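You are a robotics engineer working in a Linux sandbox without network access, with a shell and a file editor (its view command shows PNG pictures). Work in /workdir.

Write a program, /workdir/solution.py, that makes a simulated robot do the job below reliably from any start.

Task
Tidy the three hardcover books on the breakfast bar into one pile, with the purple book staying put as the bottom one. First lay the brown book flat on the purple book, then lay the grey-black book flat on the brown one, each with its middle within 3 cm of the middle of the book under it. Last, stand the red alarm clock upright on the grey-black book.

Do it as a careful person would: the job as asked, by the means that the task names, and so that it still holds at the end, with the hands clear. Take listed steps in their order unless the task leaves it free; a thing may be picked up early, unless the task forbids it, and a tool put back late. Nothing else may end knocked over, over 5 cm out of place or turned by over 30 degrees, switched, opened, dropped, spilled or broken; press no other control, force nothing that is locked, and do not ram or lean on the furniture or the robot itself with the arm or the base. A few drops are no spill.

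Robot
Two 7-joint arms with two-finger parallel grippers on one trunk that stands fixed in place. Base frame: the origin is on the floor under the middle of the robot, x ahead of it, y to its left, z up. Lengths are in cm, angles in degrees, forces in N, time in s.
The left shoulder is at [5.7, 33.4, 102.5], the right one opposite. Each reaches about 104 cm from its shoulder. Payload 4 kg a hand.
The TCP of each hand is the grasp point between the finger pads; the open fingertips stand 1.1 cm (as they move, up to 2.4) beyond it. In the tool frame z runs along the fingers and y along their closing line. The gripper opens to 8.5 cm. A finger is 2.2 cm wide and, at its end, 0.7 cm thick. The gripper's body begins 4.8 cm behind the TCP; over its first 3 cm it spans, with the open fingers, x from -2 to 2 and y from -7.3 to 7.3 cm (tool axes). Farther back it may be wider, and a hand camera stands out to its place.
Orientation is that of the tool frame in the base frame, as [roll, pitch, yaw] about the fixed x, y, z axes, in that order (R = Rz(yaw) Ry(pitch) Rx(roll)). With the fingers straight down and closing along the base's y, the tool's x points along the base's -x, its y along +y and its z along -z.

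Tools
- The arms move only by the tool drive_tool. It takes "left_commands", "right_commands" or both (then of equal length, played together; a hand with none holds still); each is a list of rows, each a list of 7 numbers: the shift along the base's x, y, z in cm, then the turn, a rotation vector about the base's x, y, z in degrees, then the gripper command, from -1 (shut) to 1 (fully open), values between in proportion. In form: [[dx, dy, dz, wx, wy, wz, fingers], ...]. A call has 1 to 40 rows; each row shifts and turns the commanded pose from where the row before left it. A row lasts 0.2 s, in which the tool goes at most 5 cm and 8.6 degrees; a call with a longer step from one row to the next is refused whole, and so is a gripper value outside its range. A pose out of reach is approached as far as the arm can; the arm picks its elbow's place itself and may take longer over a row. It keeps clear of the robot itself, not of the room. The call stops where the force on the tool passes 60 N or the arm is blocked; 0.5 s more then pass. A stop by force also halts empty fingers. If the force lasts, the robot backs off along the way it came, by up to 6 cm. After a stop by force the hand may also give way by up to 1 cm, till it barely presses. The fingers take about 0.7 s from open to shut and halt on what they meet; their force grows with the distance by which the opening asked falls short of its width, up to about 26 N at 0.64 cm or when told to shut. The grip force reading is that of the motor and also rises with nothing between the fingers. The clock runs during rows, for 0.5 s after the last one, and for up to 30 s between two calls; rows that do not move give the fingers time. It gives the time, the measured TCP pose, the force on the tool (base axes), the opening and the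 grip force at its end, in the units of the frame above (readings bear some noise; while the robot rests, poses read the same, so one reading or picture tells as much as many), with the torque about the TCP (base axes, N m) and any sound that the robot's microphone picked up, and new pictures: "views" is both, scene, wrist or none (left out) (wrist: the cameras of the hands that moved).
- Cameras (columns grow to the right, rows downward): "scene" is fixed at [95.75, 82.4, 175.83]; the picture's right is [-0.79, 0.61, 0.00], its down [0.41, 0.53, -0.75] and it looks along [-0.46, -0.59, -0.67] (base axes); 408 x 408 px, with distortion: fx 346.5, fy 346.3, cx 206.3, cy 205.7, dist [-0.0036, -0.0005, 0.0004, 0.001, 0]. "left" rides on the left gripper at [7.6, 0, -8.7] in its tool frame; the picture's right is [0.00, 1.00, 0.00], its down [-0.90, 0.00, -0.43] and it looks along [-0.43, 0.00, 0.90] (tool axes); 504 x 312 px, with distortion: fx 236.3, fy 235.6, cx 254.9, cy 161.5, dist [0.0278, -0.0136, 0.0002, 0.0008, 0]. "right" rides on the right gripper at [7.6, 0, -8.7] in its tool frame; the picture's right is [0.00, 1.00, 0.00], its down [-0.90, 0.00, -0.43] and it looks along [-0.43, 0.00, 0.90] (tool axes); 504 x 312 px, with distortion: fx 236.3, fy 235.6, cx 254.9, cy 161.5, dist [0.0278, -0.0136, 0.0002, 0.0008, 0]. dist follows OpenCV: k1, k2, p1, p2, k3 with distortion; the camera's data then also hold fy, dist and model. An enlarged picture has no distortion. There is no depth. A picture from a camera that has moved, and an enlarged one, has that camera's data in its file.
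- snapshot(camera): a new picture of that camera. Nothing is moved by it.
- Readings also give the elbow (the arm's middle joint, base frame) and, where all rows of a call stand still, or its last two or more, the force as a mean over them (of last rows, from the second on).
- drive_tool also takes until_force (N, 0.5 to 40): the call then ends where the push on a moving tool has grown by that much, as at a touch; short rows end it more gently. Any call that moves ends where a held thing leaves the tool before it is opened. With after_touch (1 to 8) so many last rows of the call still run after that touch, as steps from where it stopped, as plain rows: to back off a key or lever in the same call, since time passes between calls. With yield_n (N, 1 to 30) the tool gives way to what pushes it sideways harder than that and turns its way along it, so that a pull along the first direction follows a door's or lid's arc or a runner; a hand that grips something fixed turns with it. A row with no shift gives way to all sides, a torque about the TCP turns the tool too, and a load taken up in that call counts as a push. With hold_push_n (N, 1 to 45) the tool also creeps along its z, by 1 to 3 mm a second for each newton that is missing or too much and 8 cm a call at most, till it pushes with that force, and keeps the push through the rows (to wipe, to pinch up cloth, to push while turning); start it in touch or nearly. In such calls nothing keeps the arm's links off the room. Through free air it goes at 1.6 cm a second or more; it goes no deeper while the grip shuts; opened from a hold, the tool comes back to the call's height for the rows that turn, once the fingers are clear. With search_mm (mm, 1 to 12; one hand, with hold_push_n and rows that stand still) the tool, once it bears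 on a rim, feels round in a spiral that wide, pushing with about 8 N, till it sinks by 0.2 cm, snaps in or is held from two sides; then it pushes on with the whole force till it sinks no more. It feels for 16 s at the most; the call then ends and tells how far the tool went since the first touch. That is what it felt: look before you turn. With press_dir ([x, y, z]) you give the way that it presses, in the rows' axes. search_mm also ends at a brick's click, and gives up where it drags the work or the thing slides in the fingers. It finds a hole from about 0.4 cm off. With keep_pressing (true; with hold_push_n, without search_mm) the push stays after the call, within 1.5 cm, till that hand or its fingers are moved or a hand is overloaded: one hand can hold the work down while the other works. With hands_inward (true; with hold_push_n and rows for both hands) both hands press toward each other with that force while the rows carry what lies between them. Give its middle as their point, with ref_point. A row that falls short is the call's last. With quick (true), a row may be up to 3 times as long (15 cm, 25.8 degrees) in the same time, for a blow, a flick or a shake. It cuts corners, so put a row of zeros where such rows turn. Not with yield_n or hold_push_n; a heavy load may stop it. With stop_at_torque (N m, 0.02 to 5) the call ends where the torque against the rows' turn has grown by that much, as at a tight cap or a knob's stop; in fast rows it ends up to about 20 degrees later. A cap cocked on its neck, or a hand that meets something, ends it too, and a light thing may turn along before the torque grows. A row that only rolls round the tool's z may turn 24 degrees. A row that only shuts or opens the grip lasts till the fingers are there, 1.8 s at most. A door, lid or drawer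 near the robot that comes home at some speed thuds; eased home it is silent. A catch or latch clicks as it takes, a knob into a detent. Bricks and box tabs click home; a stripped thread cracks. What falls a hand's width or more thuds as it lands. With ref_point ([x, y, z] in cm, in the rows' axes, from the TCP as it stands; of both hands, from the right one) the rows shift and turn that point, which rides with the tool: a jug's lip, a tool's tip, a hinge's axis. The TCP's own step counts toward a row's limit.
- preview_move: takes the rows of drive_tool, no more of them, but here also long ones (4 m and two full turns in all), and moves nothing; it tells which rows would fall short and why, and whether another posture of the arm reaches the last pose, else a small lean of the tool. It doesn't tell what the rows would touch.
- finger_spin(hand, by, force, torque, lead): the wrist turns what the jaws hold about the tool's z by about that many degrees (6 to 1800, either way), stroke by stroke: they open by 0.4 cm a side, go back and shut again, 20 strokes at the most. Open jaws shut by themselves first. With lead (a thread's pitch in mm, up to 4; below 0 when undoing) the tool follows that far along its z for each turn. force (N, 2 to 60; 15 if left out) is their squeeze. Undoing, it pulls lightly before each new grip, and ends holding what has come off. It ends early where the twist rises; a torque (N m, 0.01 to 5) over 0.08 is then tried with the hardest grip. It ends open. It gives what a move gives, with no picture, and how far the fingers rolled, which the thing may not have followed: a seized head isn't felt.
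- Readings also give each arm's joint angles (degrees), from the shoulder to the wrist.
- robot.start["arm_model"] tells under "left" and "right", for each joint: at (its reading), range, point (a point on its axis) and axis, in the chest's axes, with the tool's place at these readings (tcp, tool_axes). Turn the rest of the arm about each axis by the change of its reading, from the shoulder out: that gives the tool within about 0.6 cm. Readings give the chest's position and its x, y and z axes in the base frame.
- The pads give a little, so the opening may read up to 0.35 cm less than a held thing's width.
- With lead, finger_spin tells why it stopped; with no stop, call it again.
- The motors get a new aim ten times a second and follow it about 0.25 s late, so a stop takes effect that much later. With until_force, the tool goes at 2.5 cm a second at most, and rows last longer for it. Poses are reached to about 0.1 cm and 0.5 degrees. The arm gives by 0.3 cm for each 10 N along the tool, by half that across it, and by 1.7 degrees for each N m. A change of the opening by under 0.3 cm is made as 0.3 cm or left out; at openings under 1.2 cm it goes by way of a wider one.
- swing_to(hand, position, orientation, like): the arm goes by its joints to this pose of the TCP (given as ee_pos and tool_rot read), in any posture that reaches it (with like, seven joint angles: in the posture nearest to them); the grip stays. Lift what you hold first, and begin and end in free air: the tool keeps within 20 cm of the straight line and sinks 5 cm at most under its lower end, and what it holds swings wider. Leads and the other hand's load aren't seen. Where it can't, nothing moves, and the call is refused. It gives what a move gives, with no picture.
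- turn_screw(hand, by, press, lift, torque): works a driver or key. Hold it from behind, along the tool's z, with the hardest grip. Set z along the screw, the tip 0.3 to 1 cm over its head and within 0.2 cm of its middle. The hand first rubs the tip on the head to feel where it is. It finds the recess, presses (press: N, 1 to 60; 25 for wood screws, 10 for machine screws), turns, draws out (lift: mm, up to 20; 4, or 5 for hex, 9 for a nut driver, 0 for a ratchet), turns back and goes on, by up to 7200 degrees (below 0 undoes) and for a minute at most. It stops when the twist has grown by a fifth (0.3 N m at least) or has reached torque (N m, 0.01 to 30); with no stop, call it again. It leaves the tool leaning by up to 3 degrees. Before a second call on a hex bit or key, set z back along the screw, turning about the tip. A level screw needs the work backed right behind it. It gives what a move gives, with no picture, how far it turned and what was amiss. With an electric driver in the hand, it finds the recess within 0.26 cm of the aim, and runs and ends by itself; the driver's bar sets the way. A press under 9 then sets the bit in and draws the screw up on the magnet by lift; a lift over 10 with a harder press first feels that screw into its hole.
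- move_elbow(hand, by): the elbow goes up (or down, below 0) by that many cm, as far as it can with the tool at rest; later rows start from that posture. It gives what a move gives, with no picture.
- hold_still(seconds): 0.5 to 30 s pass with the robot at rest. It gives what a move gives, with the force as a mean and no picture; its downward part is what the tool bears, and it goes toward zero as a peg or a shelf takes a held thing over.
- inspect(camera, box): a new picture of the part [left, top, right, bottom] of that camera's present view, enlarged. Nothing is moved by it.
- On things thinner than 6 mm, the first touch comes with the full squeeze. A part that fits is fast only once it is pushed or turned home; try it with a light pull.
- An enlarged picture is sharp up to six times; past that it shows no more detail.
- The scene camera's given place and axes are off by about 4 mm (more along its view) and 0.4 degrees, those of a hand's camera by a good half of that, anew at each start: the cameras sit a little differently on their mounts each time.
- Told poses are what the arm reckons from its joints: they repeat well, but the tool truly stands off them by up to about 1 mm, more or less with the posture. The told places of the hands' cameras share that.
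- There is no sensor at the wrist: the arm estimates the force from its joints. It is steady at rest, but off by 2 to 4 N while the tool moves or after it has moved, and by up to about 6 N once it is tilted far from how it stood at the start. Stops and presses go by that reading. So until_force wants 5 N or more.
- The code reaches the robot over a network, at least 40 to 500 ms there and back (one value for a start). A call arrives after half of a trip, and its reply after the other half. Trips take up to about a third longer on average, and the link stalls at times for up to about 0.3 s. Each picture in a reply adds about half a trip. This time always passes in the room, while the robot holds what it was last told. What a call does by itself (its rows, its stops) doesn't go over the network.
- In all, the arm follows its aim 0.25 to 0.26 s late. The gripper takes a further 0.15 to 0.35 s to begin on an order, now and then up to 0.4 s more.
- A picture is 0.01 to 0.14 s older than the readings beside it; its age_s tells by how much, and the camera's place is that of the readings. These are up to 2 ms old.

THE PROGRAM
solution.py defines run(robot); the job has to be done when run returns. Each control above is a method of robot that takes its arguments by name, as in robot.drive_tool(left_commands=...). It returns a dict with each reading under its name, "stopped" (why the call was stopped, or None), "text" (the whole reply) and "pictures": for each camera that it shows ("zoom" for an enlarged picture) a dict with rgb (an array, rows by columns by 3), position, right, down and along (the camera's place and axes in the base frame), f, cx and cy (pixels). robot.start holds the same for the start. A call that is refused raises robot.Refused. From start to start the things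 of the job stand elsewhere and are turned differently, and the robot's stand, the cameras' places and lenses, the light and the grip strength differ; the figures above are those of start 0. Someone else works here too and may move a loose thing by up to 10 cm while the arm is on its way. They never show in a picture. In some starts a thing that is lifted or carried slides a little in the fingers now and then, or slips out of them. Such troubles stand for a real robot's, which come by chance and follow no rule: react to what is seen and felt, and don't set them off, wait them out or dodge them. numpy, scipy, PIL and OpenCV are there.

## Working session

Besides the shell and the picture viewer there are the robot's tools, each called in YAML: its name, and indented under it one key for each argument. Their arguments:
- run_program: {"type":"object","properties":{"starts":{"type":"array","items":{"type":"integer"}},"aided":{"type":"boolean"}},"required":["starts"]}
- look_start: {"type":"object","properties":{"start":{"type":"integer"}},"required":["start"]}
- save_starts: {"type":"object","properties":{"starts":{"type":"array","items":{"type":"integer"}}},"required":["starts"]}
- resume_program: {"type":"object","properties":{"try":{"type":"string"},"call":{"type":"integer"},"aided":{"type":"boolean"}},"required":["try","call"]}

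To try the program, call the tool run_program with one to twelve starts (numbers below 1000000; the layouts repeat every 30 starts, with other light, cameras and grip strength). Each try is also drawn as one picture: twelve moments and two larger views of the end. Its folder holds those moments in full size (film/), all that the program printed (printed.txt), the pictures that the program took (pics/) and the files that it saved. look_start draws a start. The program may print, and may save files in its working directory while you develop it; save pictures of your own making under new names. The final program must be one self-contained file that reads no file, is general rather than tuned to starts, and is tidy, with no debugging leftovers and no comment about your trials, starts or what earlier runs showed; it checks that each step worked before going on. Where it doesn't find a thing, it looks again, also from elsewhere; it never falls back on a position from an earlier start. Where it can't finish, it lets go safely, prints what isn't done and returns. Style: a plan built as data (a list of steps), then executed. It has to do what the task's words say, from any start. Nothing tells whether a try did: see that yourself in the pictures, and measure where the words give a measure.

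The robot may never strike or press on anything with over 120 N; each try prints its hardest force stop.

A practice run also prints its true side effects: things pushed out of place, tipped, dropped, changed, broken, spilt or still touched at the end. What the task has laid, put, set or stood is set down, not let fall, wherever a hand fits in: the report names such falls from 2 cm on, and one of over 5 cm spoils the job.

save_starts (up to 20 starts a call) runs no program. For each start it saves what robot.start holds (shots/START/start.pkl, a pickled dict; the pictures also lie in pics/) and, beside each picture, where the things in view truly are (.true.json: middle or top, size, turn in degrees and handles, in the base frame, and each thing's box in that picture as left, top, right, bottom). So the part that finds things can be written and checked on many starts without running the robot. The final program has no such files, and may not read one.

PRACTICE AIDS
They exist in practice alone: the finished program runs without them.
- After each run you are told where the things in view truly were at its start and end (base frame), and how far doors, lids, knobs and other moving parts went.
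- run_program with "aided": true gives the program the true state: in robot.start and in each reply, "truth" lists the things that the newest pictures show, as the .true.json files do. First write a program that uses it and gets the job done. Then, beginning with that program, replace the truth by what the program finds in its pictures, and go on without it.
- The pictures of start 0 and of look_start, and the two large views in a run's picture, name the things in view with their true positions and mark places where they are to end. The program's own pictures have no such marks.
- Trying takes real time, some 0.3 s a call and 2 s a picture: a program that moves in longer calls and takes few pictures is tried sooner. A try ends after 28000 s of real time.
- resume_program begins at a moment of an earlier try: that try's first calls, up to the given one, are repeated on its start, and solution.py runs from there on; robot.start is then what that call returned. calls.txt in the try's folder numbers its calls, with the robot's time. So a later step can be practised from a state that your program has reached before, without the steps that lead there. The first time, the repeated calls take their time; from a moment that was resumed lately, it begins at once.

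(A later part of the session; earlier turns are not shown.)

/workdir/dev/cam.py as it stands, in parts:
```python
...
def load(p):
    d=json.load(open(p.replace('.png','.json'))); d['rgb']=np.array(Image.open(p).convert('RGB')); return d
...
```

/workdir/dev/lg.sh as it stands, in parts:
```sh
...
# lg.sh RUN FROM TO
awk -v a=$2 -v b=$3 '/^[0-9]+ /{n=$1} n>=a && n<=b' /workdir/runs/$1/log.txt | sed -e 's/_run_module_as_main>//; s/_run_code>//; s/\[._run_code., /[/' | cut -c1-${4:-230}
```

```bash
cd /workdir; ls runs | tail -30; ls runs/020_start2; grep -n "##" runs/020_start2/log.txt | head -50; cat runs/020_start2/printed.txt
```

```text
010_start9
011_start1
012_start1
013_start0
013_start10
013_start11
013_start12
013_start2
013_start3
013_start4
013_start5
013_start6
013_start7
013_start8
013_start9
014_start0
014_start4
014_start5
014_start8
015_start5
016_start5
017_start2
018_start1
019_start1
020_start10
020_start11
020_start2
020_start4
020_start5
020_start6
calls.txt
film
film.png
log.txt
pics
pics.pkl
printed.txt
solution.py
29:## Next: lay the brown book on the purple book
37:## Trouble: the brown book has been moved
48:## Next: lay the brown book on the purple book
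63:## Next: lay the brown book on the purple book
97:## Next: centre the brown book on the purple book
112:## Next: lay the grey-black book on the brown book
146:## Next: centre the grey-black book on the brown book
161:## Next: turn the alarm clock's handle toward a hand
184:## Next: stand the alarm clock on the grey-black book
215:## Next: stand the alarm clock on the grey-black book
220:## Trouble: the clock has been moved
230:## Next: stand the alarm clock on the grey-black book
238:## Trouble: the clock has been moved
249:## Next: stand the alarm clock on the grey-black book
257:## Trouble: the clock has been moved
268:## Next: stand the alarm clock on the grey-black book
276:## Trouble: the clock has been moved
287:## Next: stand the alarm clock on the grey-black book
295:## Trouble: the clock has been moved
306:## Next: stand the alarm clock on the grey-black book
314:## Trouble: the clock has been moved
325:## Next: stand the alarm clock on the grey-black book
333:## Trouble: the clock has been moved
344:## Next: stand the alarm clock on the grey-black book
352:## Trouble: the clock has been moved
363:## Not done: stand the alarm clock on the grey-black book
Trouble: the brown book has been moved
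Trouble: the clock has been moved
Trouble: the clock has been moved
Trouble: the clock has been moved
Trouble: the clock has been moved
Trouble: the clock has been moved
Trouble: the clock has been moved
Trouble: the clock has been moved
Trouble: the clock has been moved
Not done: stand the alarm clock on the grey-black book
```

View /workdir/runs/020_start2/film.png

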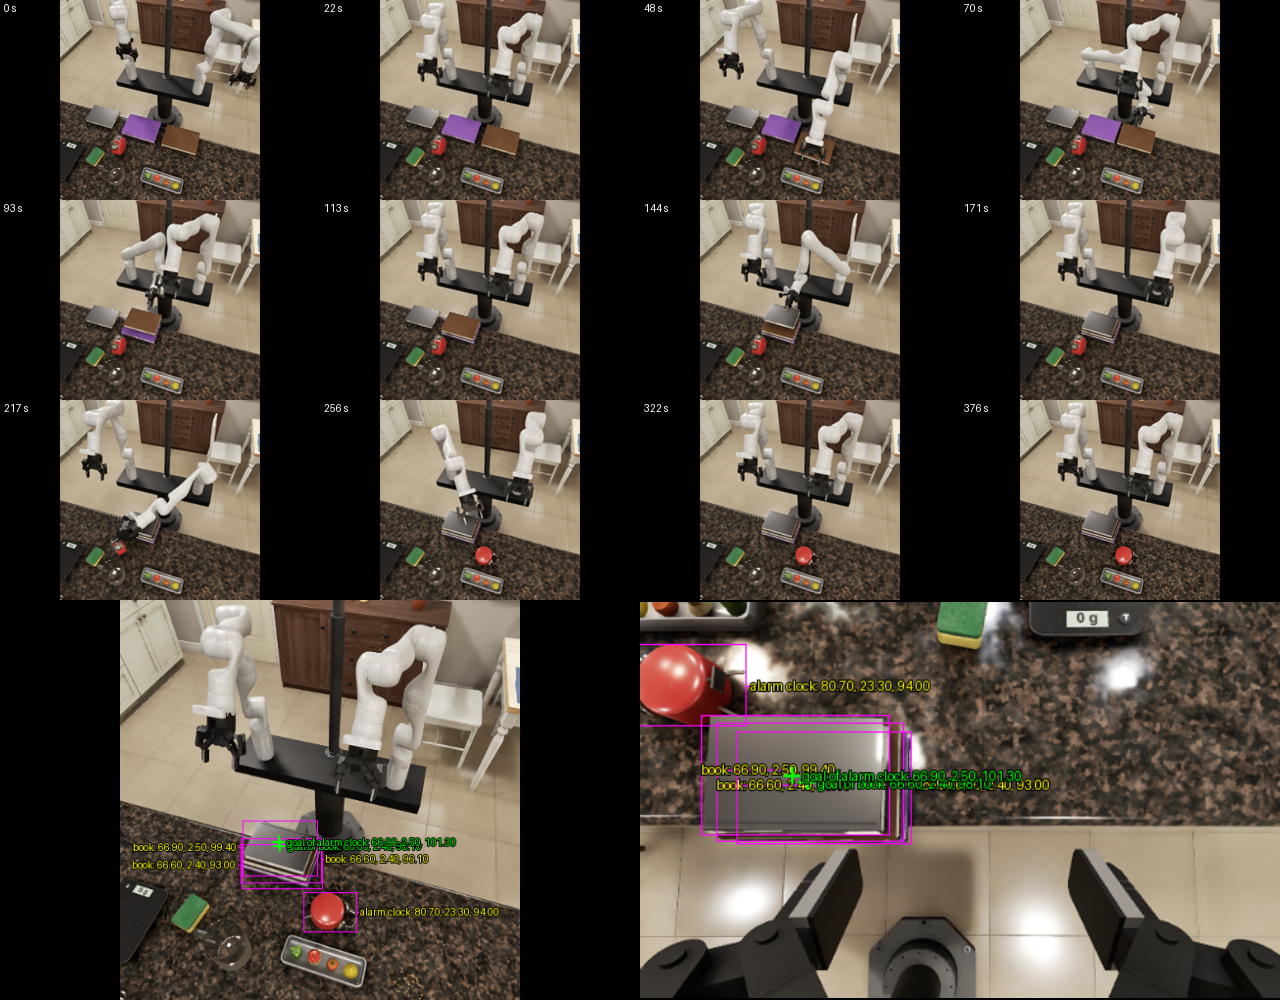

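```bash
cd /workdir; sed -n 150,232p runs/020_start2/log.txt | sed -e 's/_run_module_as_main>//; s/_run_code>//; s/\[._run_code., /[/' | cut -c1-260; ls runs/020_start2/pics | tail -70 | head -40
```

```text
91 t=164.5 centre_book>slide_book>feel left n=12 p=[58.52, 2.98, 100.29] r=[179.8, -40.1, -0.4] F=[-2.9, -1.1, 0.3] gap=8.52 q=[42, 25, -1, 98, 48, 36, -76] 
92 t=165.7 centre_book>slide_book>move left n=3 p=[57.52, 3.01, 107.32] r=[179.8, -40.0, -0.5] F=[0.3, 0.1, 0.2] gap=8.52 q=[40, 20, -4, 91, 40, 45, -66] 
93 t=167.2 stand_back left n=4 p=[52.4, 3.06, 113.43] r=[179.8, -40.1, -0.5] F=[0.1, -1.2, 0.0] gap=8.52 q=[43, 13, -7, 89, 38, 55, -64] 
94 t=169.2 survey>views_from>take_posts left n=6 p=[58.43, 23.07, 124.26] r=[-179.9, -30.2, -0.1] F=[-0.1, -0.5, -0.7] gap=8.52 q=[15, 10, 0, 67, 8, 74, -15] 
94 t=169.2 survey>views_from>take_posts right n=6 p=[58.28, -17.11, 123.96] r=[-179.9, -30.2, 0.0] F=[0.0, -1.0, -0.7] gap=8.52 q=[22, 13, -1, 64, 12, 75, -24] 
95 snap left ['survey', 'views_from', 'view'] TRUTH grey-black=[66.9, 2.5, 99.4] yaw-1.0 tilt90 z[97.8, 101.0]
96 snap right ['survey', 'views_from', 'view'] 
      clock True [84.37 -4.29 91.5 ] [7.78 0.72] err (array([0.17, 0.41, 0.1 ]), 3)
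      book grey-black True [ 67.17   2.84 101.  ] [-0.3  0.   0. ] err [0.27 0.34 0.  ]
      book brown True [66.93  2.55 97.8 ] [-0.5  0.   0. ] err [0.33 0.15 0.  ]
      book purple True [66.72  2.92 94.4 ] [-0.2  0.   0. ] err [ 0.12  0.52 -0.05]
## Next: turn the alarm clock's handle toward a hand
97 t=171.4 turn_clock left n=3 p=[58.38, 33.09, 124.27] r=[-180.0, -30.3, -0.1] F=[0.0, -0.9, -1.0] gap=8.52 q=[3, 8, 4, 69, -1, 72, 1] 
98 t=174.7 turn_clock>move right n=6 p=[70.9, -6.65, 111.25] r=[-179.8, -69.8, 10.0] F=[-0.3, -1.5, -1.7] gap=8.52 q=[76, 41, 74, 105, 48, -21, -83] 
99 snap right ['turn_clock', 'view'] 
      clock True [84.25 -4.35 91.5 ] [7.23 0.76] err (array([0.05, 0.35, 0.1 ]), 2)
100 t=176.3 turn_clock>move right n=2 p=[78.21, -5.5, 108.46] r=[-179.8, -69.8, 9.9] F=[-0.2, -0.6, -2.2] gap=8.52 q=[64, 48, 66, 93, 49, -21, -88] 
101 snap right ['turn_clock', 'view'] 
      clock True [84.32 -4.36 91.5 ] [7.82 0.69] err (array([0.12, 0.34, 0.1 ]), 3)
102 t=178.2 turn_clock>move right n=4 p=[83.9, -4.49, 106.4] r=[-179.9, -69.8, 10.0] F=[-0.8, -0.2, -1.0] gap=8.52 q=[55, 52, 58, 82, 52, -17, -91] 
103 t=180.6 turn_clock>open_to right n=4 p=[83.85, -4.45, 106.51] r=[-179.6, -70.2, 9.6] F=[-0.3, -1.4, 1.5] gap=0.36 q=[56, 53, 59, 82, 50, -18, -91] 
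104 t=183.1 turn_clock>move right n=9 p=[84.0, -4.64, 106.5] r=[-179.6, -70.2, 49.7] F=[0.7, -0.6, -1.6] gap=0.36 q=[29, 56, 52, 69, 63, -67, -81] 
105 t=185.7 turn_clock>open_to right n=4 p=[84.0, -4.68, 106.44] r=[-179.4, -70.1, 49.4] F=[0.3, -0.9, -1.6] gap=8.48 q=[29, 56, 52, 69, 63, -67, -81] 
106 t=187.3 turn_clock>move right n=5 p=[79.1, -10.44, 109.19] r=[-179.4, -70.2, 49.4] F=[-0.2, -1.2, -1.8] gap=8.48 q=[28, 48, 54, 80, 66, -74, -76] 
107 t=189.7 stand_back right n=5 p=[74.29, -16.2, 111.94] r=[-179.4, -70.1, 49.4] F=[-0.9, -1.0, -2.9] gap=8.48 q=[26, 42, 58, 88, 71, -81, -72] 
108 t=192.3 survey>views_from>take_posts left n=8 p=[58.4, 23.07, 124.28] r=[-179.9, -30.2, -0.1] F=[0.5, -1.2, -0.2] gap=8.52 q=[15, 10, 0, 66, 8, 74, -15] 
108 t=192.3 survey>views_from>take_posts right n=8 p=[58.26, -17.03, 124.12] r=[179.9, -30.2, -0.1] F=[0.7, -1.0, -0.5] gap=8.48 q=[67, 42, 114, 65, 121, -96, -162] 
109 t=204.3 views_from>take_posts>swing right n=0 p=[58.46, -17.04, 124.04] r=[-179.7, -30.2, -0.4] F=[-0.2, -0.4, -1.6] gap=8.48 q=[25, 13, 2, 63, 11, 76, -23] 
110 snap left ['survey', 'views_from', 'view'] TRUTH clock=[84.5, -4.5, 99.1] yaw50.0 tilt4 z[91.3, 107.0]
111 snap right ['survey', 'views_from', 'view'] 
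      clock True [84.44 -4.28 91.5 ] [54.07  0.85] err (array([-0.06,  0.22,  0.1 ]), 4)
      book grey-black True [ 67.13   2.86 101.  ] [-0.3  0.   0. ] err [0.23 0.36 0.  ]
      book brown True [66.93  2.55 97.8 ] [-0.5  0.   0. ] err [0.33 0.15 0.  ]
      book purple True [66.72  2.92 94.4 ] [-0.2  0.   0. ] err [ 0.12  0.52 -0.05]
## Next: stand the alarm clock on the grey-black book
112 t=206.5 stand_clock right n=3 p=[58.38, -27.08, 124.0] r=[-180.0, -29.8, 0.1] F=[-0.9, 0.2, -0.4] gap=8.48 q=[13, 9, 5, 68, 3, 73, -8] 
113 t=208.7 stand_clock>move left n=8 p=[75.61, 2.37, 115.83] r=[-179.4, -50.1, -36.6] F=[-1.5, -0.2, 1.6] gap=8.52 q=[10, 32, -17, 64, -6, 37, 20] 
114 snap left ['stand_clock', 'view'] 
      clock True [84.39 -4.17 91.5 ] [49.04  0.82] err (array([-0.11,  0.33,  0.1 ]), -1)
115 t=212.2 stand_clock>move left n=12 p=[75.57, 3.67, 110.93] r=[-107.8, 0.1, -131.2] F=[-2.0, -0.3, 2.9] gap=1.76 q=[-17, 42, -48, 91, 40, -9, 84] 
116 snap left ['stand_clock', 'view'] 
      clock True [84.56 -4.26 91.5 ] [54.31  0.89] err (array([0.06, 0.24, 0.1 ]), 4)
      clock True [84.4  -4.16 91.5 ] [49.44  0.86] err (array([-0.1 ,  0.34,  0.1 ]), -1)
117 t=213.9 stand_clock>move left n=2 p=[81.33, -1.35, 108.45] r=[-107.8, 0.0, -131.3] F=[-1.7, 0.6, 2.7] gap=1.76 q=[-7, 50, -44, 77, 40, -6, 85] 
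118 snap left ['stand_clock', 'view'] 
      clock True [84.43 -4.32 91.5 ] [52.19  0.93] err (array([-0.07,  0.18,  0.1 ]), 2)
      clock True [84.48 -4.24 91.5 ] [50.7   0.88] err (array([-0.02,  0.26,  0.1 ]), 1)
119 t=216.5 stand_clock>move left n=5 p=[84.27, -3.86, 107.13] r=[-107.9, -0.1, -131.2] F=[-1.8, -0.1, 2.3] gap=1.76 q=[-3, 55, -44, 69, 42, -2, 86] 
120 t=218.6 stand_clock>open_to left n=4 p=[84.26, -3.86, 107.08] r=[-107.9, -0.2, -131.1] F=[-1.0, -0.6, 3.0] gap=0.44 q=[-3, 55, -44, 69, 42, -2, 85] 
121 snap right ['stand_clock', 'view'] TRUTH clock=[84.9, -4.4, 99.2] yaw48.0 tilt3 z[91.2, 107.2]
      book grey-black True [70.11 16.04 94.7 ] [-8.4  0.   0. ] err [ 3.21 13.54 -6.3 ]
122 t=224.2 stand_clock left n=21 p=[69.84, 16.4, 111.74] r=[-107.6, 0.3, -130.4] F=[0.0, -1.5, 2.0] gap=0.36 q=[-46, 44, -71, 104, 50, -6, 86] 
123 t=225.4 stand_clock>feel left n=3 p=[69.84, 16.33, 110.19] r=[-107.8, 0.2, -130.4] F=[-0.1, -0.4, 1.9] gap=0.36 q=[-45, 44, -67, 105, 50, -9, 86] 
124 t=227.3 stand_clock>open_to left n=4 p=[69.84, 16.32, 110.19] r=[-107.8, 0.2, -130.4] F=[-1.5, -0.3, 2.1] gap=1.79 q=[-45, 44, -67, 105, 50, -8, 86] 
125 t=229.5 stand_clock>move left n=8 p=[64.7, 20.6, 112.4] r=[-107.8, 0.2, -130.3] F=[-1.2, -0.3, 0.8] gap=1.79 q=[-60, 45, -82, 111, 54, -3, 85] 
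126 t=231.2 stand_back left n=5 p=[58.85, 25.52, 114.83] r=[-107.8, 0.2, -130.2] F=[-1.9, -1.0, 2.1] gap=1.79 q=[-76, 51, -98, 116, 50, 8, 92] 
127 t=238.5 views_from>take_posts>swing left n=0 p=[58.48, 22.88, 124.04] r=[179.9, -30.2, 0.1] F=[-0.6, 0.0, -0.5] gap=1.79 q=[15, 10, 0, 67, 8, 74, -15] 
128 t=240.2 survey>views_from>take_posts left n=3 p=[58.38, 23.0, 123.98] r=[-179.9, -29.9, 0.0] F=[0.5, -0.5, -0.5] gap=8.52 q=[15, 10, 0, 67, 8, 74, -15] 
128 t=240.2 survey>views_from>take_posts right n=3 p=[58.44, -17.07, 123.93] r=[179.9, -29.8, 0.1] F=[-0.7, -1.1, -0.4] gap=8.48 q=[24, 13, 2, 63, 11, 76, -23] 
129 snap left ['survey', 'views_from', 'view'] TRUTH clock=[80.7, 23.3, 94.0] yaw179.0 tilt92 z[90.9, 97.0]
130 snap right ['survey', 'views_from', 'view'] 
      clock True [77.46 21.27 94.7 ] [131.77   0.49] err (array([-3.24, -2.03,  8.4 ]), -47)
      book grey-black True [ 67.12   2.87 101.  ] [-0.2  0.   0. ] err [0.22 0.37 0.  ]
      book brown True [66.93  2.55 97.8 ] [-0.5  0.   0. ] err [0.33 0.15 0.  ]
      book purple True [66.72  2.92 94.4 ] [-0.2  0.   0. ] err [ 0.12  0.52 -0.05]
## Next: stand the alarm clock on the grey-black book
131 t=242.4 stand_clock left n=3 p=[58.38, 32.93, 124.02] r=[180.0, -30.0, 0.0] F=[-1.4, 1.2, -0.9] gap=8.52 q=[3, 8, 4, 69, -1, 72, 1] 
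132 t=245.6 stand_clock>move right n=9 p=[69.23, 13.85, 118.75] r=[179.5, -49.8, 42.3] F=[0.5, -0.5, -0.9] gap=8.48 q=[28, 35, -14, 52, 6, 43, 4] 
133 snap right ['stand_clock', 'view'] 
      clock True [79.04 21.88 91.5 ] [95.61  0.54] err (array([-1.66, -1.42,  5.2 ]), -83)
## Trouble: the clock has been moved
134 t=247.4 stand_back right n=3 p=[66.3, 11.2, 121.94] r=[179.6, -49.8, 42.2] F=[-0.1, -1.0, -1.0] gap=8.48 q=[26, 29, -15, 57, 4, 45, 4] 
135 t=250.6 survey>views_from>take_posts left n=8 p=[58.37, 22.94, 123.99] r=[-179.9, -29.9, 0.0] F=[-0.2, -0.5, -0.9] gap=8.52 q=[15, 10, 0, 67, 8, 74, -16] 
135 t=250.6 survey>views_from>take_posts right n=8 p=[58.41, -17.18, 123.97] r=[179.6, -29.7, 0.5] F=[0.1, -1.2, -0.3] gap=8.48 q=[23, 14, 0, 63, 12, 76, -23] 
136 snap left ['survey', 'views_from', 'view'] 
137 snap right ['survey', 'views_from', 'view'] 
      clock True [79.5  20.47 91.5 ] [150.05   0.56] err (array([-1.2 , -2.83,  5.2 ]), -29)
      book grey-black True [ 67.12   2.87 101.  ] [-0.  0.  0.] err [0.22 0.37 0.  ]
      book brown True [66.93  2.55 97.8 ] [-0.5  0.   0. ] err [0.33 0.15 0.  ]
      book purple True [66.72  2.92 94.4 ] [-0.2  0.   0. ] err [ 0.12  0.52 -0.05]
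## Next: stand the alarm clock on the grey-black book
138 t=253.5 stand_clock left n=3 p=[58.42, 32.89, 123.99] r=[-179.9, -29.9, 0.0] F=[0.3, -0.3, 0.2] gap=8.52 q=[3, 8, 4, 69, -1, 72, 0] 
139 t=256.3 stand_clock>move right n=9 p=[71.02, 13.31, 115.49] r=[179.5, -49.8, 40.4] F=[0.5, -1.7, -0.5] gap=8.48 q=[27, 37, -15, 55, 8, 39, 2] 
145_left.json
145_left.png
149_right.json
149_right.png
158_left.json
158_left.png
159_right.json
159_right.png
163_right.json
163_right.png
166_left.json
166_left.png
167_right.json
167_right.png
171_right.json
171_right.png
173_right.json
173_right.png
177_left.json
177_left.png
178_right.json
178_right.png
182_right.json
182_right.png
184_right.json
184_right.png
189_left.json
189_left.png
190_right.json
190_right.png
193_right.json
193_right.png
195_right.json
195_right.png
200_left.json
200_left.png
201_right.json
201_right.png
204_right.json
204_right.png
```

```bash
cd /workdir; cat dev/mont.py dev/tv.py; cat > dev/pk.py <<'E'
"""pk.py RUN n1 n2 ... -> /tmp/m.png montage of the pictures by call number"""
import sys,pickle,numpy as np,cv2
P=pickle.load(open(f'/workdir/runs/{sys.argv[1]}/pics.pkl','rb'))
want=[int(a) for a in sys.argv[2:]]
ims=[]
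for n,cam,p,t,r in P:
    if n in want:
        im=p['rgb'][:,:,::-1].copy(); cv2.putText(im,f'{n} {cam}',(4,16),0,0.55,(0,255,255),2); ims.append(im)
c=min(3,len(ims))
while len(ims)%c: ims.append(ims[0]*0)
cv2.imwrite('/tmp/m.png',np.vstack([np.hstack(ims[i:i+c]) for i in range(0,len(ims),c)]))
E
python3 dev/pk.py 020_start2 114 116 118 121 129 133
```

```text
import sys
from PIL import Image, ImageDraw
def mont(files,out,cols=3,scale=1.0):
    ims=[Image.open(f).convert('RGB') for f in files]
    ims=[i.resize((int(i.width*scale),int(i.height*scale)),Image.LANCZOS) for i in ims]
    w=max(i.width for i in ims);h=max(i.height for i in ims)
    W=Image.new('RGB',(w*min(cols,len(ims)),h*((len(ims)+cols-1)//cols)))
    for k,(i,f) in enumerate(zip(ims,files)):
        ImageDraw.Draw(i).text((3,3),'/'.join(f.split('/')[-3:]).replace('pics/',''),fill=(0,255,255))
        W.paste(i,(w*(k%cols),h*(k//cols)))
    W.save(out)
if __name__=='__main__':
    mont(sys.argv[3:],'/tmp/a.png',int(sys.argv[1]),float(sys.argv[2]))
import pickle,sys,time,glob
exec(open('/workdir/src/a_facts.py').read()+open('/workdir/src/b_vision.py').read())
np.set_printoptions(precision=2,suppress=True,linewidth=200)
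NM={220:'brown',228:'purple',200:'grey-black'}
def tr(T):
    o={}
    for t in T:
        if t['name']=='book':o[NM[round(max(t['size'])*10)]]=t
        if t['name']=='alarm clock':o['clock']=t
    return o
if __name__=='__main__':
  for i in range(10):
    o=pickle.load(open(f'/workdir/runs/010_start{i}/survey.pkl','rb')); T=tr(o[2][2]); V=[View(x[1]) for x in o]
    t0=time.time()
    books=[Book(n,np.array(T[n]['centre'])+[0,0,BOOK_SIZE[n][2]/2]) for n in BOOK_SIZE]
    es=[find_edge([V[j] for j in k],books[0].top-[5,0,0],books[:1]) for k in((0,),(1,),(3,),(4,),(0,1),(3,4))]
    print(i,'   edge',[e and (round(float(e.inside(books[0].top)),2),round(float(e.yaw),1)) for e in es],round(time.time()-t0,1))
    for n,vs in(('grey-black',(1,4)),):
        s=''
        for k in vs:
            g=Book(n,np.array([68,0,BAR_TOP+BOOK_SIZE[n][2]]))
            b,held,vis=search_book(V[k],g,(18,48),30,edge=es[-1])
            b,sup=fit_book([V[k]],b)
            s+=f"| {(b.top-T[n]['centre'])[:2]} {b.yaw:.1f} {held:.2f}/{vis:.2f} {sup}"
        print(i,n[:5],s)
```

View /tmp/m.png

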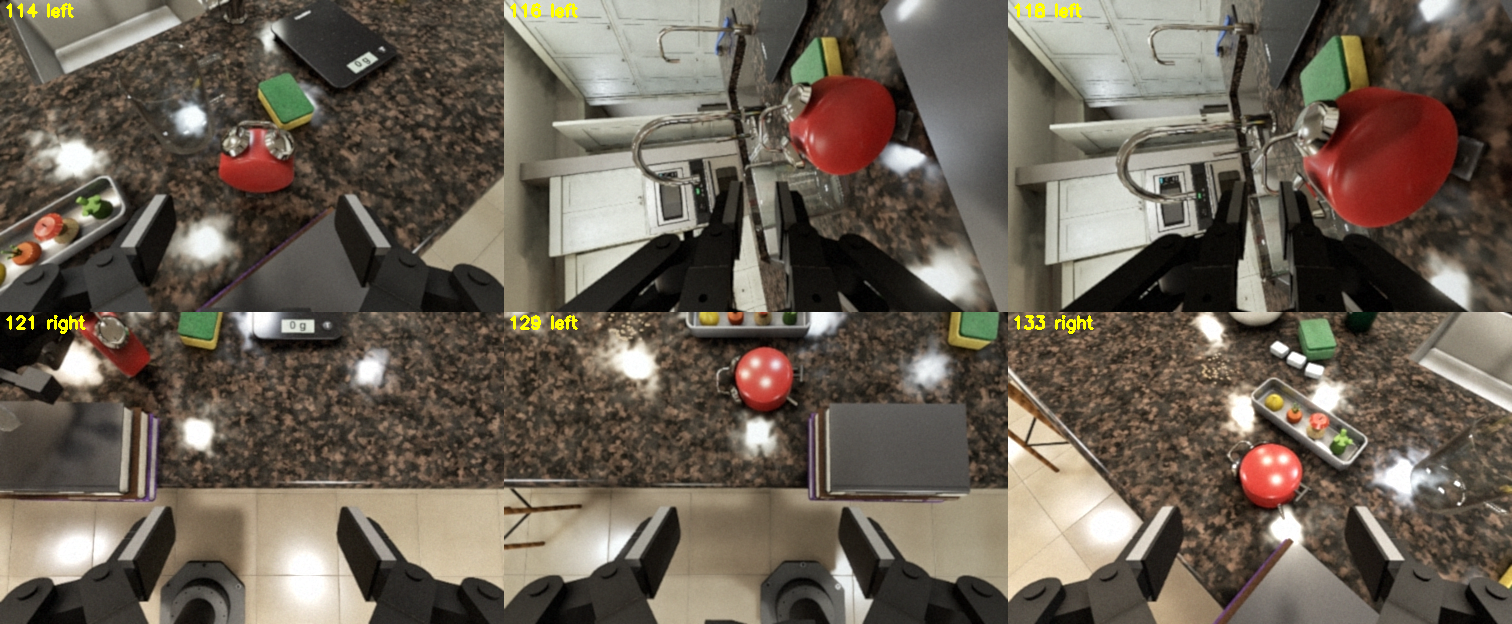

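```bash
cd /workdir; grep -n "##" runs/020_start5/log.txt | head -30; sed -n 29,100p runs/020_start5/log.txt | sed -e 's/_run_module_as_main>//; s/_run_code>//; s/\[._run_code., /[/' | cut -c1-220
```

```text
19:## Next: lay the brown book on the purple book
27:## Trouble: the brown book has been moved
38:## Next: lay the brown book on the purple book
53:## Next: lay the brown book on the purple book
70:## Trouble: the brown book slipped out of the fingers
84:## Next: lay the brown book on the purple book
118:## Next: centre the brown book on the purple book
133:## Next: lay the grey-black book on the brown book
167:## Next: centre the grey-black book on the brown book
182:## Next: stand the alarm clock on the grey-black book
214:## Done: the books are piled and the clock stands on them.
18 t=39.8 stand_back right n=14 p=[53.23, -12.0, 123.99] r=[-180.0, -30.3, 0.2] F=[2.5, -1.3, 1.2] gap=5.85 q=[17, 11, -21, 67, 22, 78, -37] 
19 t=41.3 survey>views_from>take_posts left n=1 p=[53.16, 27.9, 124.01] r=[-179.8, -30.2, -0.2] F=[2.4, 0.0, -1.6] gap=8.52 q=[14, 2, 5, 77, 5, 72, -9] 
19 t=41.3 survey>views_from>take_posts right n=1 p=[53.22, -12.03, 123.99] r=[179.8, -30.4, 0.3] F=[2.6, -1.3, 0.9] gap=8.52 q=[18, 11, -21, 67, 22, 78, -37] 
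20 snap left ['survey', 'views_from', 'view'] 
21 snap right ['survey', 'views_from', 'view'] 
      clock True [ 75.67 -10.51  91.5 ] [164.61   0.7 ] err (array([-0.23, -0.11,  0.1 ]), 0)
      book grey-black True [ 61.08 -21.78  94.7 ] [0.3 0.  0. ] err [0.08 0.22 0.  ]
      book brown True [67.69 31.72 94.9 ] [-9.5  0.   0. ] err [-0.01  0.22  0.  ]
      book purple True [61.56  7.85 94.4 ] [-0.2  0.   0. ] err [ 0.06  0.25 -0.05]
## Next: lay the brown book on the purple book
22 t=45.6 lay_book>slide_book left n=10 p=[78.69, 31.73, 100.88] r=[-179.9, -25.2, -0.2] F=[1.2, 1.5, -3.1] gap=8.52 q=[4, 42, 6, 56, -5, 56, 2] 
22 t=45.6 lay_book>slide_book right n=10 p=[53.22, -24.08, 123.93] r=[179.8, -30.4, 0.3] F=[1.9, -1.9, 0.1] gap=8.52 q=[2, 3, -15, 76, 10, 72, -17] 
23 t=49.0 lay_book>slide_book>feel left n=13 p=[78.71, 31.77, 94.58] r=[-179.9, -25.2, -0.2] F=[2.1, 0.2, -0.7] gap=8.52 q=[4, 45, 5, 63, -5, 47, 2] 
24 t=53.5 lay_book>slide_book>feel left n=19 p=[69.92, 31.78, 95.13] r=[180.0, -25.8, 0.0] F=[8.4, -0.9, 1.1] gap=8.52 q=[4, 33, 5, 86, -4, 36, 2] 
25 t=54.9 lay_book>slide_book>move left n=3 p=[70.54, 31.75, 100.8] r=[-179.9, -25.2, -0.1] F=[2.9, -0.1, -2.6] gap=8.52 q=[5, 31, 6, 78, -4, 47, 2] 
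26 t=56.5 stand_back left n=4 p=[67.18, 31.71, 108.05] r=[-179.9, -25.3, -0.2] F=[1.4, -0.4, -3.1] gap=8.52 q=[5, 24, 6, 76, -3, 56, 1] 
27 t=58.5 survey>views_from>take_posts left n=6 p=[53.15, 27.86, 123.91] r=[-179.7, -30.2, -0.4] F=[2.6, 1.3, -1.6] gap=8.52 q=[13, 2, 4, 77, 5, 71, -9] 
27 t=58.5 survey>views_from>take_posts right n=6 p=[53.22, -12.08, 123.89] r=[179.8, -30.4, 0.3] F=[1.5, -2.4, 0.7] gap=8.52 q=[18, 11, -21, 67, 22, 78, -37] 
28 snap left ['survey', 'views_from', 'view'] TRUTH brown=[61.4, 30.6, 93.2] yaw-33.0 tilt90 z[91.5, 94.9]
29 snap right ['survey', 'views_from', 'view'] 
      clock True [ 75.69 -10.5   91.5 ] [164.89   0.71] err (array([-0.21, -0.1 ,  0.1 ]), 0)
      book grey-black True [ 61.07 -21.77  94.7 ] [0.2 0.  0. ] err [0.07 0.23 0.  ]
      book brown True [61.39 30.85 94.9 ] [0.1 0.  0. ] err [-0.01  0.25  0.  ]
      book purple True [61.58  7.79 94.4 ] [0.1 0.  0. ] err [ 0.08  0.19 -0.05]
## Next: lay the brown book on the purple book
30 t=61.0 lay_book>move left n=2 p=[53.21, 21.57, 123.89] r=[-179.6, -30.1, -0.3] F=[3.6, -0.4, -1.3] gap=8.52 q=[19, 4, -1, 75, 11, 73, -20] 
31 t=64.6 lay_book>take_book>move right n=14 p=[45.35, 30.06, 93.2] r=[89.9, 0.2, 95.3] F=[3.3, -1.6, 0.8] gap=5.8 q=[78, 71, -8, 67, 106, 86, -47] 
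32 snap left ['lay_book', 'take_book', 'view'] 
      book brown True [61.35 30.83 94.9 ] [-0.1  0.   0. ] err [-0.05  0.23  0.  ]
33 t=66.9 lay_book>take_book>move right n=2 p=[49.28, 30.45, 93.23] r=[90.1, 0.1, 95.2] F=[3.9, -2.7, 1.3] gap=5.85 q=[75, 72, -8, 64, 108, 82, -46] 
34 snap left ['lay_book', 'take_book', 'view'] 
      book brown True [61.35 30.81 94.9 ] [-0.1  0.   0. ] err [-0.05  0.21  0.  ]
35 t=69.8 lay_book>take_book>feel right n=8 p=[53.31, 30.73, 93.2] r=[90.1, 0.2, 95.2] F=[3.7, -2.7, 0.7] gap=5.8 q=[72, 73, -6, 60, 109, 78, -44] 
36 t=71.9 lay_book>take_book>open_to right n=4 p=[53.32, 30.75, 93.27] r=[90.0, 0.1, 95.2] F=[3.0, -2.7, 3.1] gap=3.37 q=[72, 73, -6, 60, 109, 78, -44] 
37 t=73.3 lay_book>take_book>move right n=3 p=[51.92, 30.67, 93.25] r=[90.1, 0.0, 95.0] F=[7.4, -2.5, 1.0] gap=3.37 q=[73, 73, -6, 61, 108, 80, -44] 
38 t=75.5 lay_book>take_book>open_to right n=4 p=[51.78, 30.77, 93.39] r=[90.1, 0.0, 95.5] F=[4.4, -2.5, 0.9] gap=5.8 q=[73, 73, -6, 62, 108, 80, -45] 
39 snap left ['lay_book', 'take_book', 'view'] TRUTH brown=[59.9, 30.6, 93.2] yaw-20.0 tilt90 z[91.5, 94.9]
      book brown True [59.9  30.74 94.9 ] [-0.2  0.   0. ] err [-0.    0.14  0.  ]
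40 t=77.5 lay_book>take_book>feel right n=4 p=[53.39, 30.77, 93.15] r=[90.0, 0.0, 94.9] F=[4.3, -1.8, 1.3] gap=5.8 q=[72, 74, -6, 59, 108, 78, -44] 
41 t=79.7 lay_book>take_book>open_to right n=4 p=[53.35, 30.8, 93.26] r=[90.0, 0.0, 95.0] F=[3.2, -1.8, 3.2] gap=3.37 q=[72, 74, -6, 60, 108, 78, -44] 
42 t=81.2 lay_book>move right n=4 p=[53.35, 30.84, 98.37] r=[90.1, -0.3, 95.4] F=[3.7, -2.9, -2.5] gap=4.28 q=[72, 68, -6, 62, 108, 77, -41] 
## Trouble: the brown book slipped out of the fingers
43 t=84.6 stand_back>feel right n=25 p=[53.29, 30.87, 93.26] r=[89.3, -0.1, 95.4] F=[3.8, -1.2, -1.3] gap=3.37 q=[72, 74, -6, 60, 109, 79, -45] STOP stopped in row 13 (right hand): the force on the tool changed by as muc
      >> stopped in row 13 (right hand): the force on the tool changed by as much as was asked; the commanded pose now lies on the row's line, as far along as the tool got
44 t=87.0 stand_back>open_to right n=4 p=[53.28, 30.87, 93.24] r=[89.2, -0.1, 95.4] F=[4.5, -1.8, 1.4] gap=4.91 q=[72, 74, -6, 60, 109, 79, -45] 
45 t=88.8 stand_back right n=4 p=[45.78, 30.12, 93.14] r=[90.1, -0.1, 95.5] F=[3.3, -2.6, 1.2] gap=4.91 q=[78, 71, -7, 67, 106, 85, -48] 
46 t=92.5 stand_back right n=14 p=[53.21, -12.32, 124.0] r=[-179.4, -30.1, 0.2] F=[0.1, -1.0, 0.3] gap=4.91 q=[16, 11, -22, 67, 21, 78, -36] 
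47 t=94.4 survey>views_from>take_posts left n=2 p=[53.19, 27.69, 123.95] r=[-179.7, -30.2, -0.3] F=[2.4, 0.2, -0.1] gap=8.52 q=[12, 2, 3, 77, 5, 72, -9] 
47 t=94.4 survey>views_from>take_posts right n=2 p=[53.31, -12.38, 123.95] r=[-179.5, -30.1, 0.3] F=[2.3, -1.4, 0.8] gap=8.52 q=[16, 11, -22, 67, 21, 78, -36] 
48 snap left ['survey', 'views_from', 'view'] TRUTH brown=[61.0, 30.7, 93.2] yaw-29.0 tilt90 z[91.5, 94.9]
49 snap right ['survey', 'views_from', 'view'] 
      clock True [ 75.71 -10.52  91.5 ] [164.64   0.71] err (array([-0.19, -0.12,  0.1 ]), 0)
      book grey-black True [ 61.08 -21.77  94.7 ] [0.1 0.  0. ] err [0.08 0.23 0.  ]
      book brown True [60.97 30.91 94.9 ] [1. 0. 0.] err [-0.03  0.21  0.  ]
      book purple True [61.58  7.76 94.4 ] [0.1 0.  0. ] err [ 0.08  0.16 -0.05]
## Next: lay the brown book on the purple book
50 t=97.8 lay_book>move left n=2 p=[53.19, 21.78, 123.93] r=[-179.7, -30.2, -0.3] F=[3.8, -0.3, -3.0] gap=8.52 q=[18, 4, -1, 75, 10, 73, -20] 
51 t=101.4 lay_book>take_book>move right n=14 p=[45.39, 29.7, 93.21] r=[90.4, 0.2, 95.8] F=[4.7, -2.1, 0.7] gap=5.8 q=[78, 70, -8, 69, 106, 85, -48] 
52 snap left ['lay_book', 'take_book', 'view'] 
      book brown True [60.94 30.86 94.9 ] [0.9 0.  0. ] err [-0.06  0.16  0.  ]
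53 t=103.5 lay_book>take_book>move right n=1 p=[49.3, 30.08, 93.17] r=[90.7, 0.1, 96.0] F=[4.2, -2.7, 1.2] gap=5.85 q=[75, 71, -7, 66, 108, 81, -47] 
54 snap left ['lay_book', 'take_book', 'view'] 
      book brown True [60.94 30.87 94.9 ] [0.9 0.  0. ] err [-0.06  0.17  0.  ]
55 t=106.6 lay_book>take_book>feel right n=9 p=[53.34, 30.56, 93.11] r=[90.7, 0.2, 95.9] F=[3.4, -3.8, 0.9] gap=5.85 q=[72, 72, -7, 62, 110, 78, -45] 
56 t=108.7 lay_book>take_book>open_to right n=4 p=[53.21, 30.58, 93.3] r=[90.5, 0.0, 96.0] F=[3.7, -2.1, 4.0] gap=3.37 q=[72, 72, -7, 62, 110, 78, -45] 
57 t=109.9 lay_book>take_book>move right n=2 p=[52.27, 30.5, 93.27] r=[90.5, 0.0, 95.8] F=[7.3, -2.4, 2.2] gap=3.37 q=[72, 72, -7, 63, 109, 79, -45] 
58 t=111.8 lay_book>take_book>open_to right n=4 p=[52.13, 30.58, 93.29] r=[90.6, 0.0, 95.9] F=[3.8, -2.5, 1.6] gap=5.8 q=[72, 72, -7, 63, 109, 79, -45] 
59 snap left ['lay_book', 'take_book', 'view'] TRUTH brown=[60.0, 30.6, 93.2] yaw-20.0 tilt90 z[91.5, 94.9]
      book brown True [59.92 30.78 94.9 ] [0.3 0.  0. ] err [-0.08  0.18  0.  ]
60 t=113.7 lay_book>take_book>feel right n=3 p=[53.35, 30.56, 93.08] r=[90.6, 0.0, 95.3] F=[3.1, -1.6, -0.2] gap=5.8 q=[72, 73, -7, 61, 109, 78, -44] 
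61 t=115.8 lay_book>take_book>open_to right n=4 p=[53.29, 30.6, 93.3] r=[90.4, 0.0, 95.4] F=[2.4, -2.8, 4.1] gap=3.37 q=[72, 73, -7, 61, 109, 78, -44] 
62 t=118.2 lay_book>move right n=4 p=[53.23, 30.51, 98.04] r=[91.4, 0.1, 95.5] F=[4.5, -2.4, -8.1] gap=3.37 q=[72, 67, -7, 63, 108, 77, -40] 
```

```bash
cd /workdir; grep -n "##" runs/020_start6/log.txt | head -30; grep -n -B8 -A6 "did not get" runs/020_start6/log.txt | sed -e 's/_run_module_as_main>//; s/_run_code>//; s/\[._run_code., /[/' | cut -c1-260; grep TRUTH runs/020_start6/log.txt | cut -c1-250
```

```text
29:## Next: lay the brown book on the purple book
37:## Trouble: the brown book has been moved
48:## Next: lay the brown book on the purple book
63:## Next: lay the brown book on the purple book
82:## Trouble: the right hand did not get where it was sent
101:## Next: lay the brown book on the purple book
142:## Next: centre the brown book on the purple book
163:## Next: lay the grey-black book on the brown book
213:## Next: centre the grey-black book on the brown book
234:## Next: turn the alarm clock's handle toward a hand
266:## Next: stand the alarm clock on the grey-black book
311:## Next: stand the alarm clock on the grey-black book
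362:## Done: the books are piled and the clock stands on them.
74-43 t=81.5 lay_book>take_book>open_to right n=4 p=[56.62, 36.55, 93.27] r=[90.0, -0.3, 114.4] F=[1.6, 1.0, 1.5] gap=5.84 q=[74, 71, 12, 67, 121, 55, -62] 
75-44 snap left ['lay_book', 'take_book', 'view'] TRUTH brown=[64.8, 37.1, 93.2] yaw0.0 tilt90 z[91.5, 94.9]
76-      book brown True [65.1  37.13 94.9 ] [0.1 0.  0. ] err [0.3  0.03 0.  ]
77-45 t=83.4 lay_book>take_book>feel right n=4 p=[58.56, 36.85, 93.22] r=[90.1, -0.3, 114.8] F=[-0.1, 1.9, 1.7] gap=5.84 q=[72, 72, 12, 64, 122, 53, -62] 
78-46 t=86.3 lay_book>take_book>open_to right n=4 p=[58.54, 36.9, 93.21] r=[90.4, -0.3, 114.7] F=[0.4, 0.8, -0.7] gap=3.36 q=[72, 72, 12, 64, 122, 52, -62] 
79-47 t=88.3 lay_book>move right n=4 p=[58.41, 36.7, 94.6] r=[92.6, 1.2, 114.5] F=[0.4, 2.2, -5.0] gap=3.36 q=[72, 69, 12, 66, 120, 50, -57] STOP stopped in row 4 (right hand): the arm was blocked; the commanded pose is now the measured one
80-      >> stops so far: 1
81-      >> stopped in row 4 (right hand): the arm was blocked; the commanded pose is now the measured one
82:## Trouble: the right hand did not get where it was sent
83-48 t=90.6 stand_back>feel right n=25 p=[58.52, 36.82, 93.2] r=[90.5, 0.1, 114.5] F=[0.4, 0.1, -1.0] gap=3.36 q=[72, 72, 12, 64, 121, 53, -61] STOP stopped in row 8 (right hand): the force on the tool changed by as much as was asked; the commanded pose now l
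84-      >> stops so far: 1
85-      >> stopped in row 8 (right hand): the force on the tool changed by as much as was asked; the commanded pose now lies on the row's line, as far along as the tool got
86-49 t=93.2 stand_back>open_to right n=4 p=[58.45, 36.84, 93.14] r=[91.7, 0.8, 114.4] F=[1.6, 1.8, 2.1] gap=4.92 q=[72, 71, 12, 64, 120, 52, -59] 
87-      >> stops so far: 1
88-50 t=94.8 stand_back right n=4 p=[51.73, 33.79, 93.23] r=[91.7, 0.8, 114.4] F=[2.1, 1.7, 2.2] gap=4.92 q=[78, 66, 11, 79, 121, 59, -65] 
5 snap left ['first_look', 'views_from', 'view'] TRUTH brown=[66.8, 34.5, 93.2] yaw-46.0 tilt90 z[91.5, 94.9] purple=[66.5, 7.6, 93.0] yaw0.0 tilt90 z[91.5, 94.4] grey-black=[66.0, -22.0, 93.1] yaw0.0 tilt90 z[91.5, 94.7] clock=[81.6, 20.0, 99.1] yaw
21 snap left ['lay_book', 'take_book', 'view'] TRUTH brown=[72.5, 37.3, 93.2] yaw-168.0 tilt90 z[91.5, 94.9]
33 snap left ['survey', 'views_from', 'view'] TRUTH brown=[66.8, 37.1, 93.2] yaw0.0 tilt90 z[91.5, 94.9]
44 snap left ['lay_book', 'take_book', 'view'] TRUTH brown=[64.8, 37.1, 93.2] yaw0.0 tilt90 z[91.5, 94.9]
63 snap left ['_run_code', 'lay_book', 'view'] TRUTH brown=[64.9, 37.3, 97.8] yaw-142.0 tilt88 z[95.5, 100.1]
65 snap left ['_run_code', 'lay_book', 'view'] TRUTH brown=[63.1, 7.5, 97.7] yaw-146.0 tilt87 z[95.0, 100.3]
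71 snap left ['survey', 'views_from', 'view'] TRUTH brown=[62.9, 7.5, 96.1] yaw0.0 tilt90 z[94.4, 97.8]
79 snap left ['survey', 'views_from', 'view'] TRUTH brown=[66.8, 7.6, 96.1] yaw0.0 tilt90 z[94.4, 97.8]
90 snap right ['lay_book', 'take_book', 'view'] TRUTH grey-black=[64.1, -22.0, 93.1] yaw0.0 tilt90 z[91.5, 94.7]
94 snap right ['_run_code', 'lay_book', 'view'] TRUTH grey-black=[64.6, -22.0, 101.3] yaw139.0 tilt90 z[99.6, 103.0]
96 snap right ['_run_code', 'lay_book', 'view'] TRUTH grey-black=[62.8, 6.8, 101.4] yaw85.0 tilt91 z[99.6, 103.1]
102 snap left ['survey', 'views_from', 'view'] TRUTH grey-black=[62.6, 7.6, 99.4] yaw0.0 tilt90 z[97.8, 101.0]
110 snap left ['survey', 'views_from', 'view'] TRUTH grey-black=[66.9, 7.6, 99.4] yaw0.0 tilt90 z[97.8, 101.0]
124 snap left ['survey', 'views_from', 'view'] TRUTH clock=[82.0, 19.7, 99.1] yaw120.0 tilt4 z[91.3, 107.0]
135 snap right ['_run_code', 'stand_clock', 'view'] TRUTH clock=[82.1, 19.6, 99.2] yaw122.0 tilt3 z[91.2, 107.1]
143 snap left ['survey', 'views_from', 'view'] TRUTH clock=[62.8, 7.1, 108.6] yaw120.0 tilt4 z[100.7, 116.4]
161 snap left ['survey', 'views_from', 'view'] TRUTH clock=[67.8, 8.0, 108.6] yaw120.0 tilt4 z[100.7, 116.4]
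```

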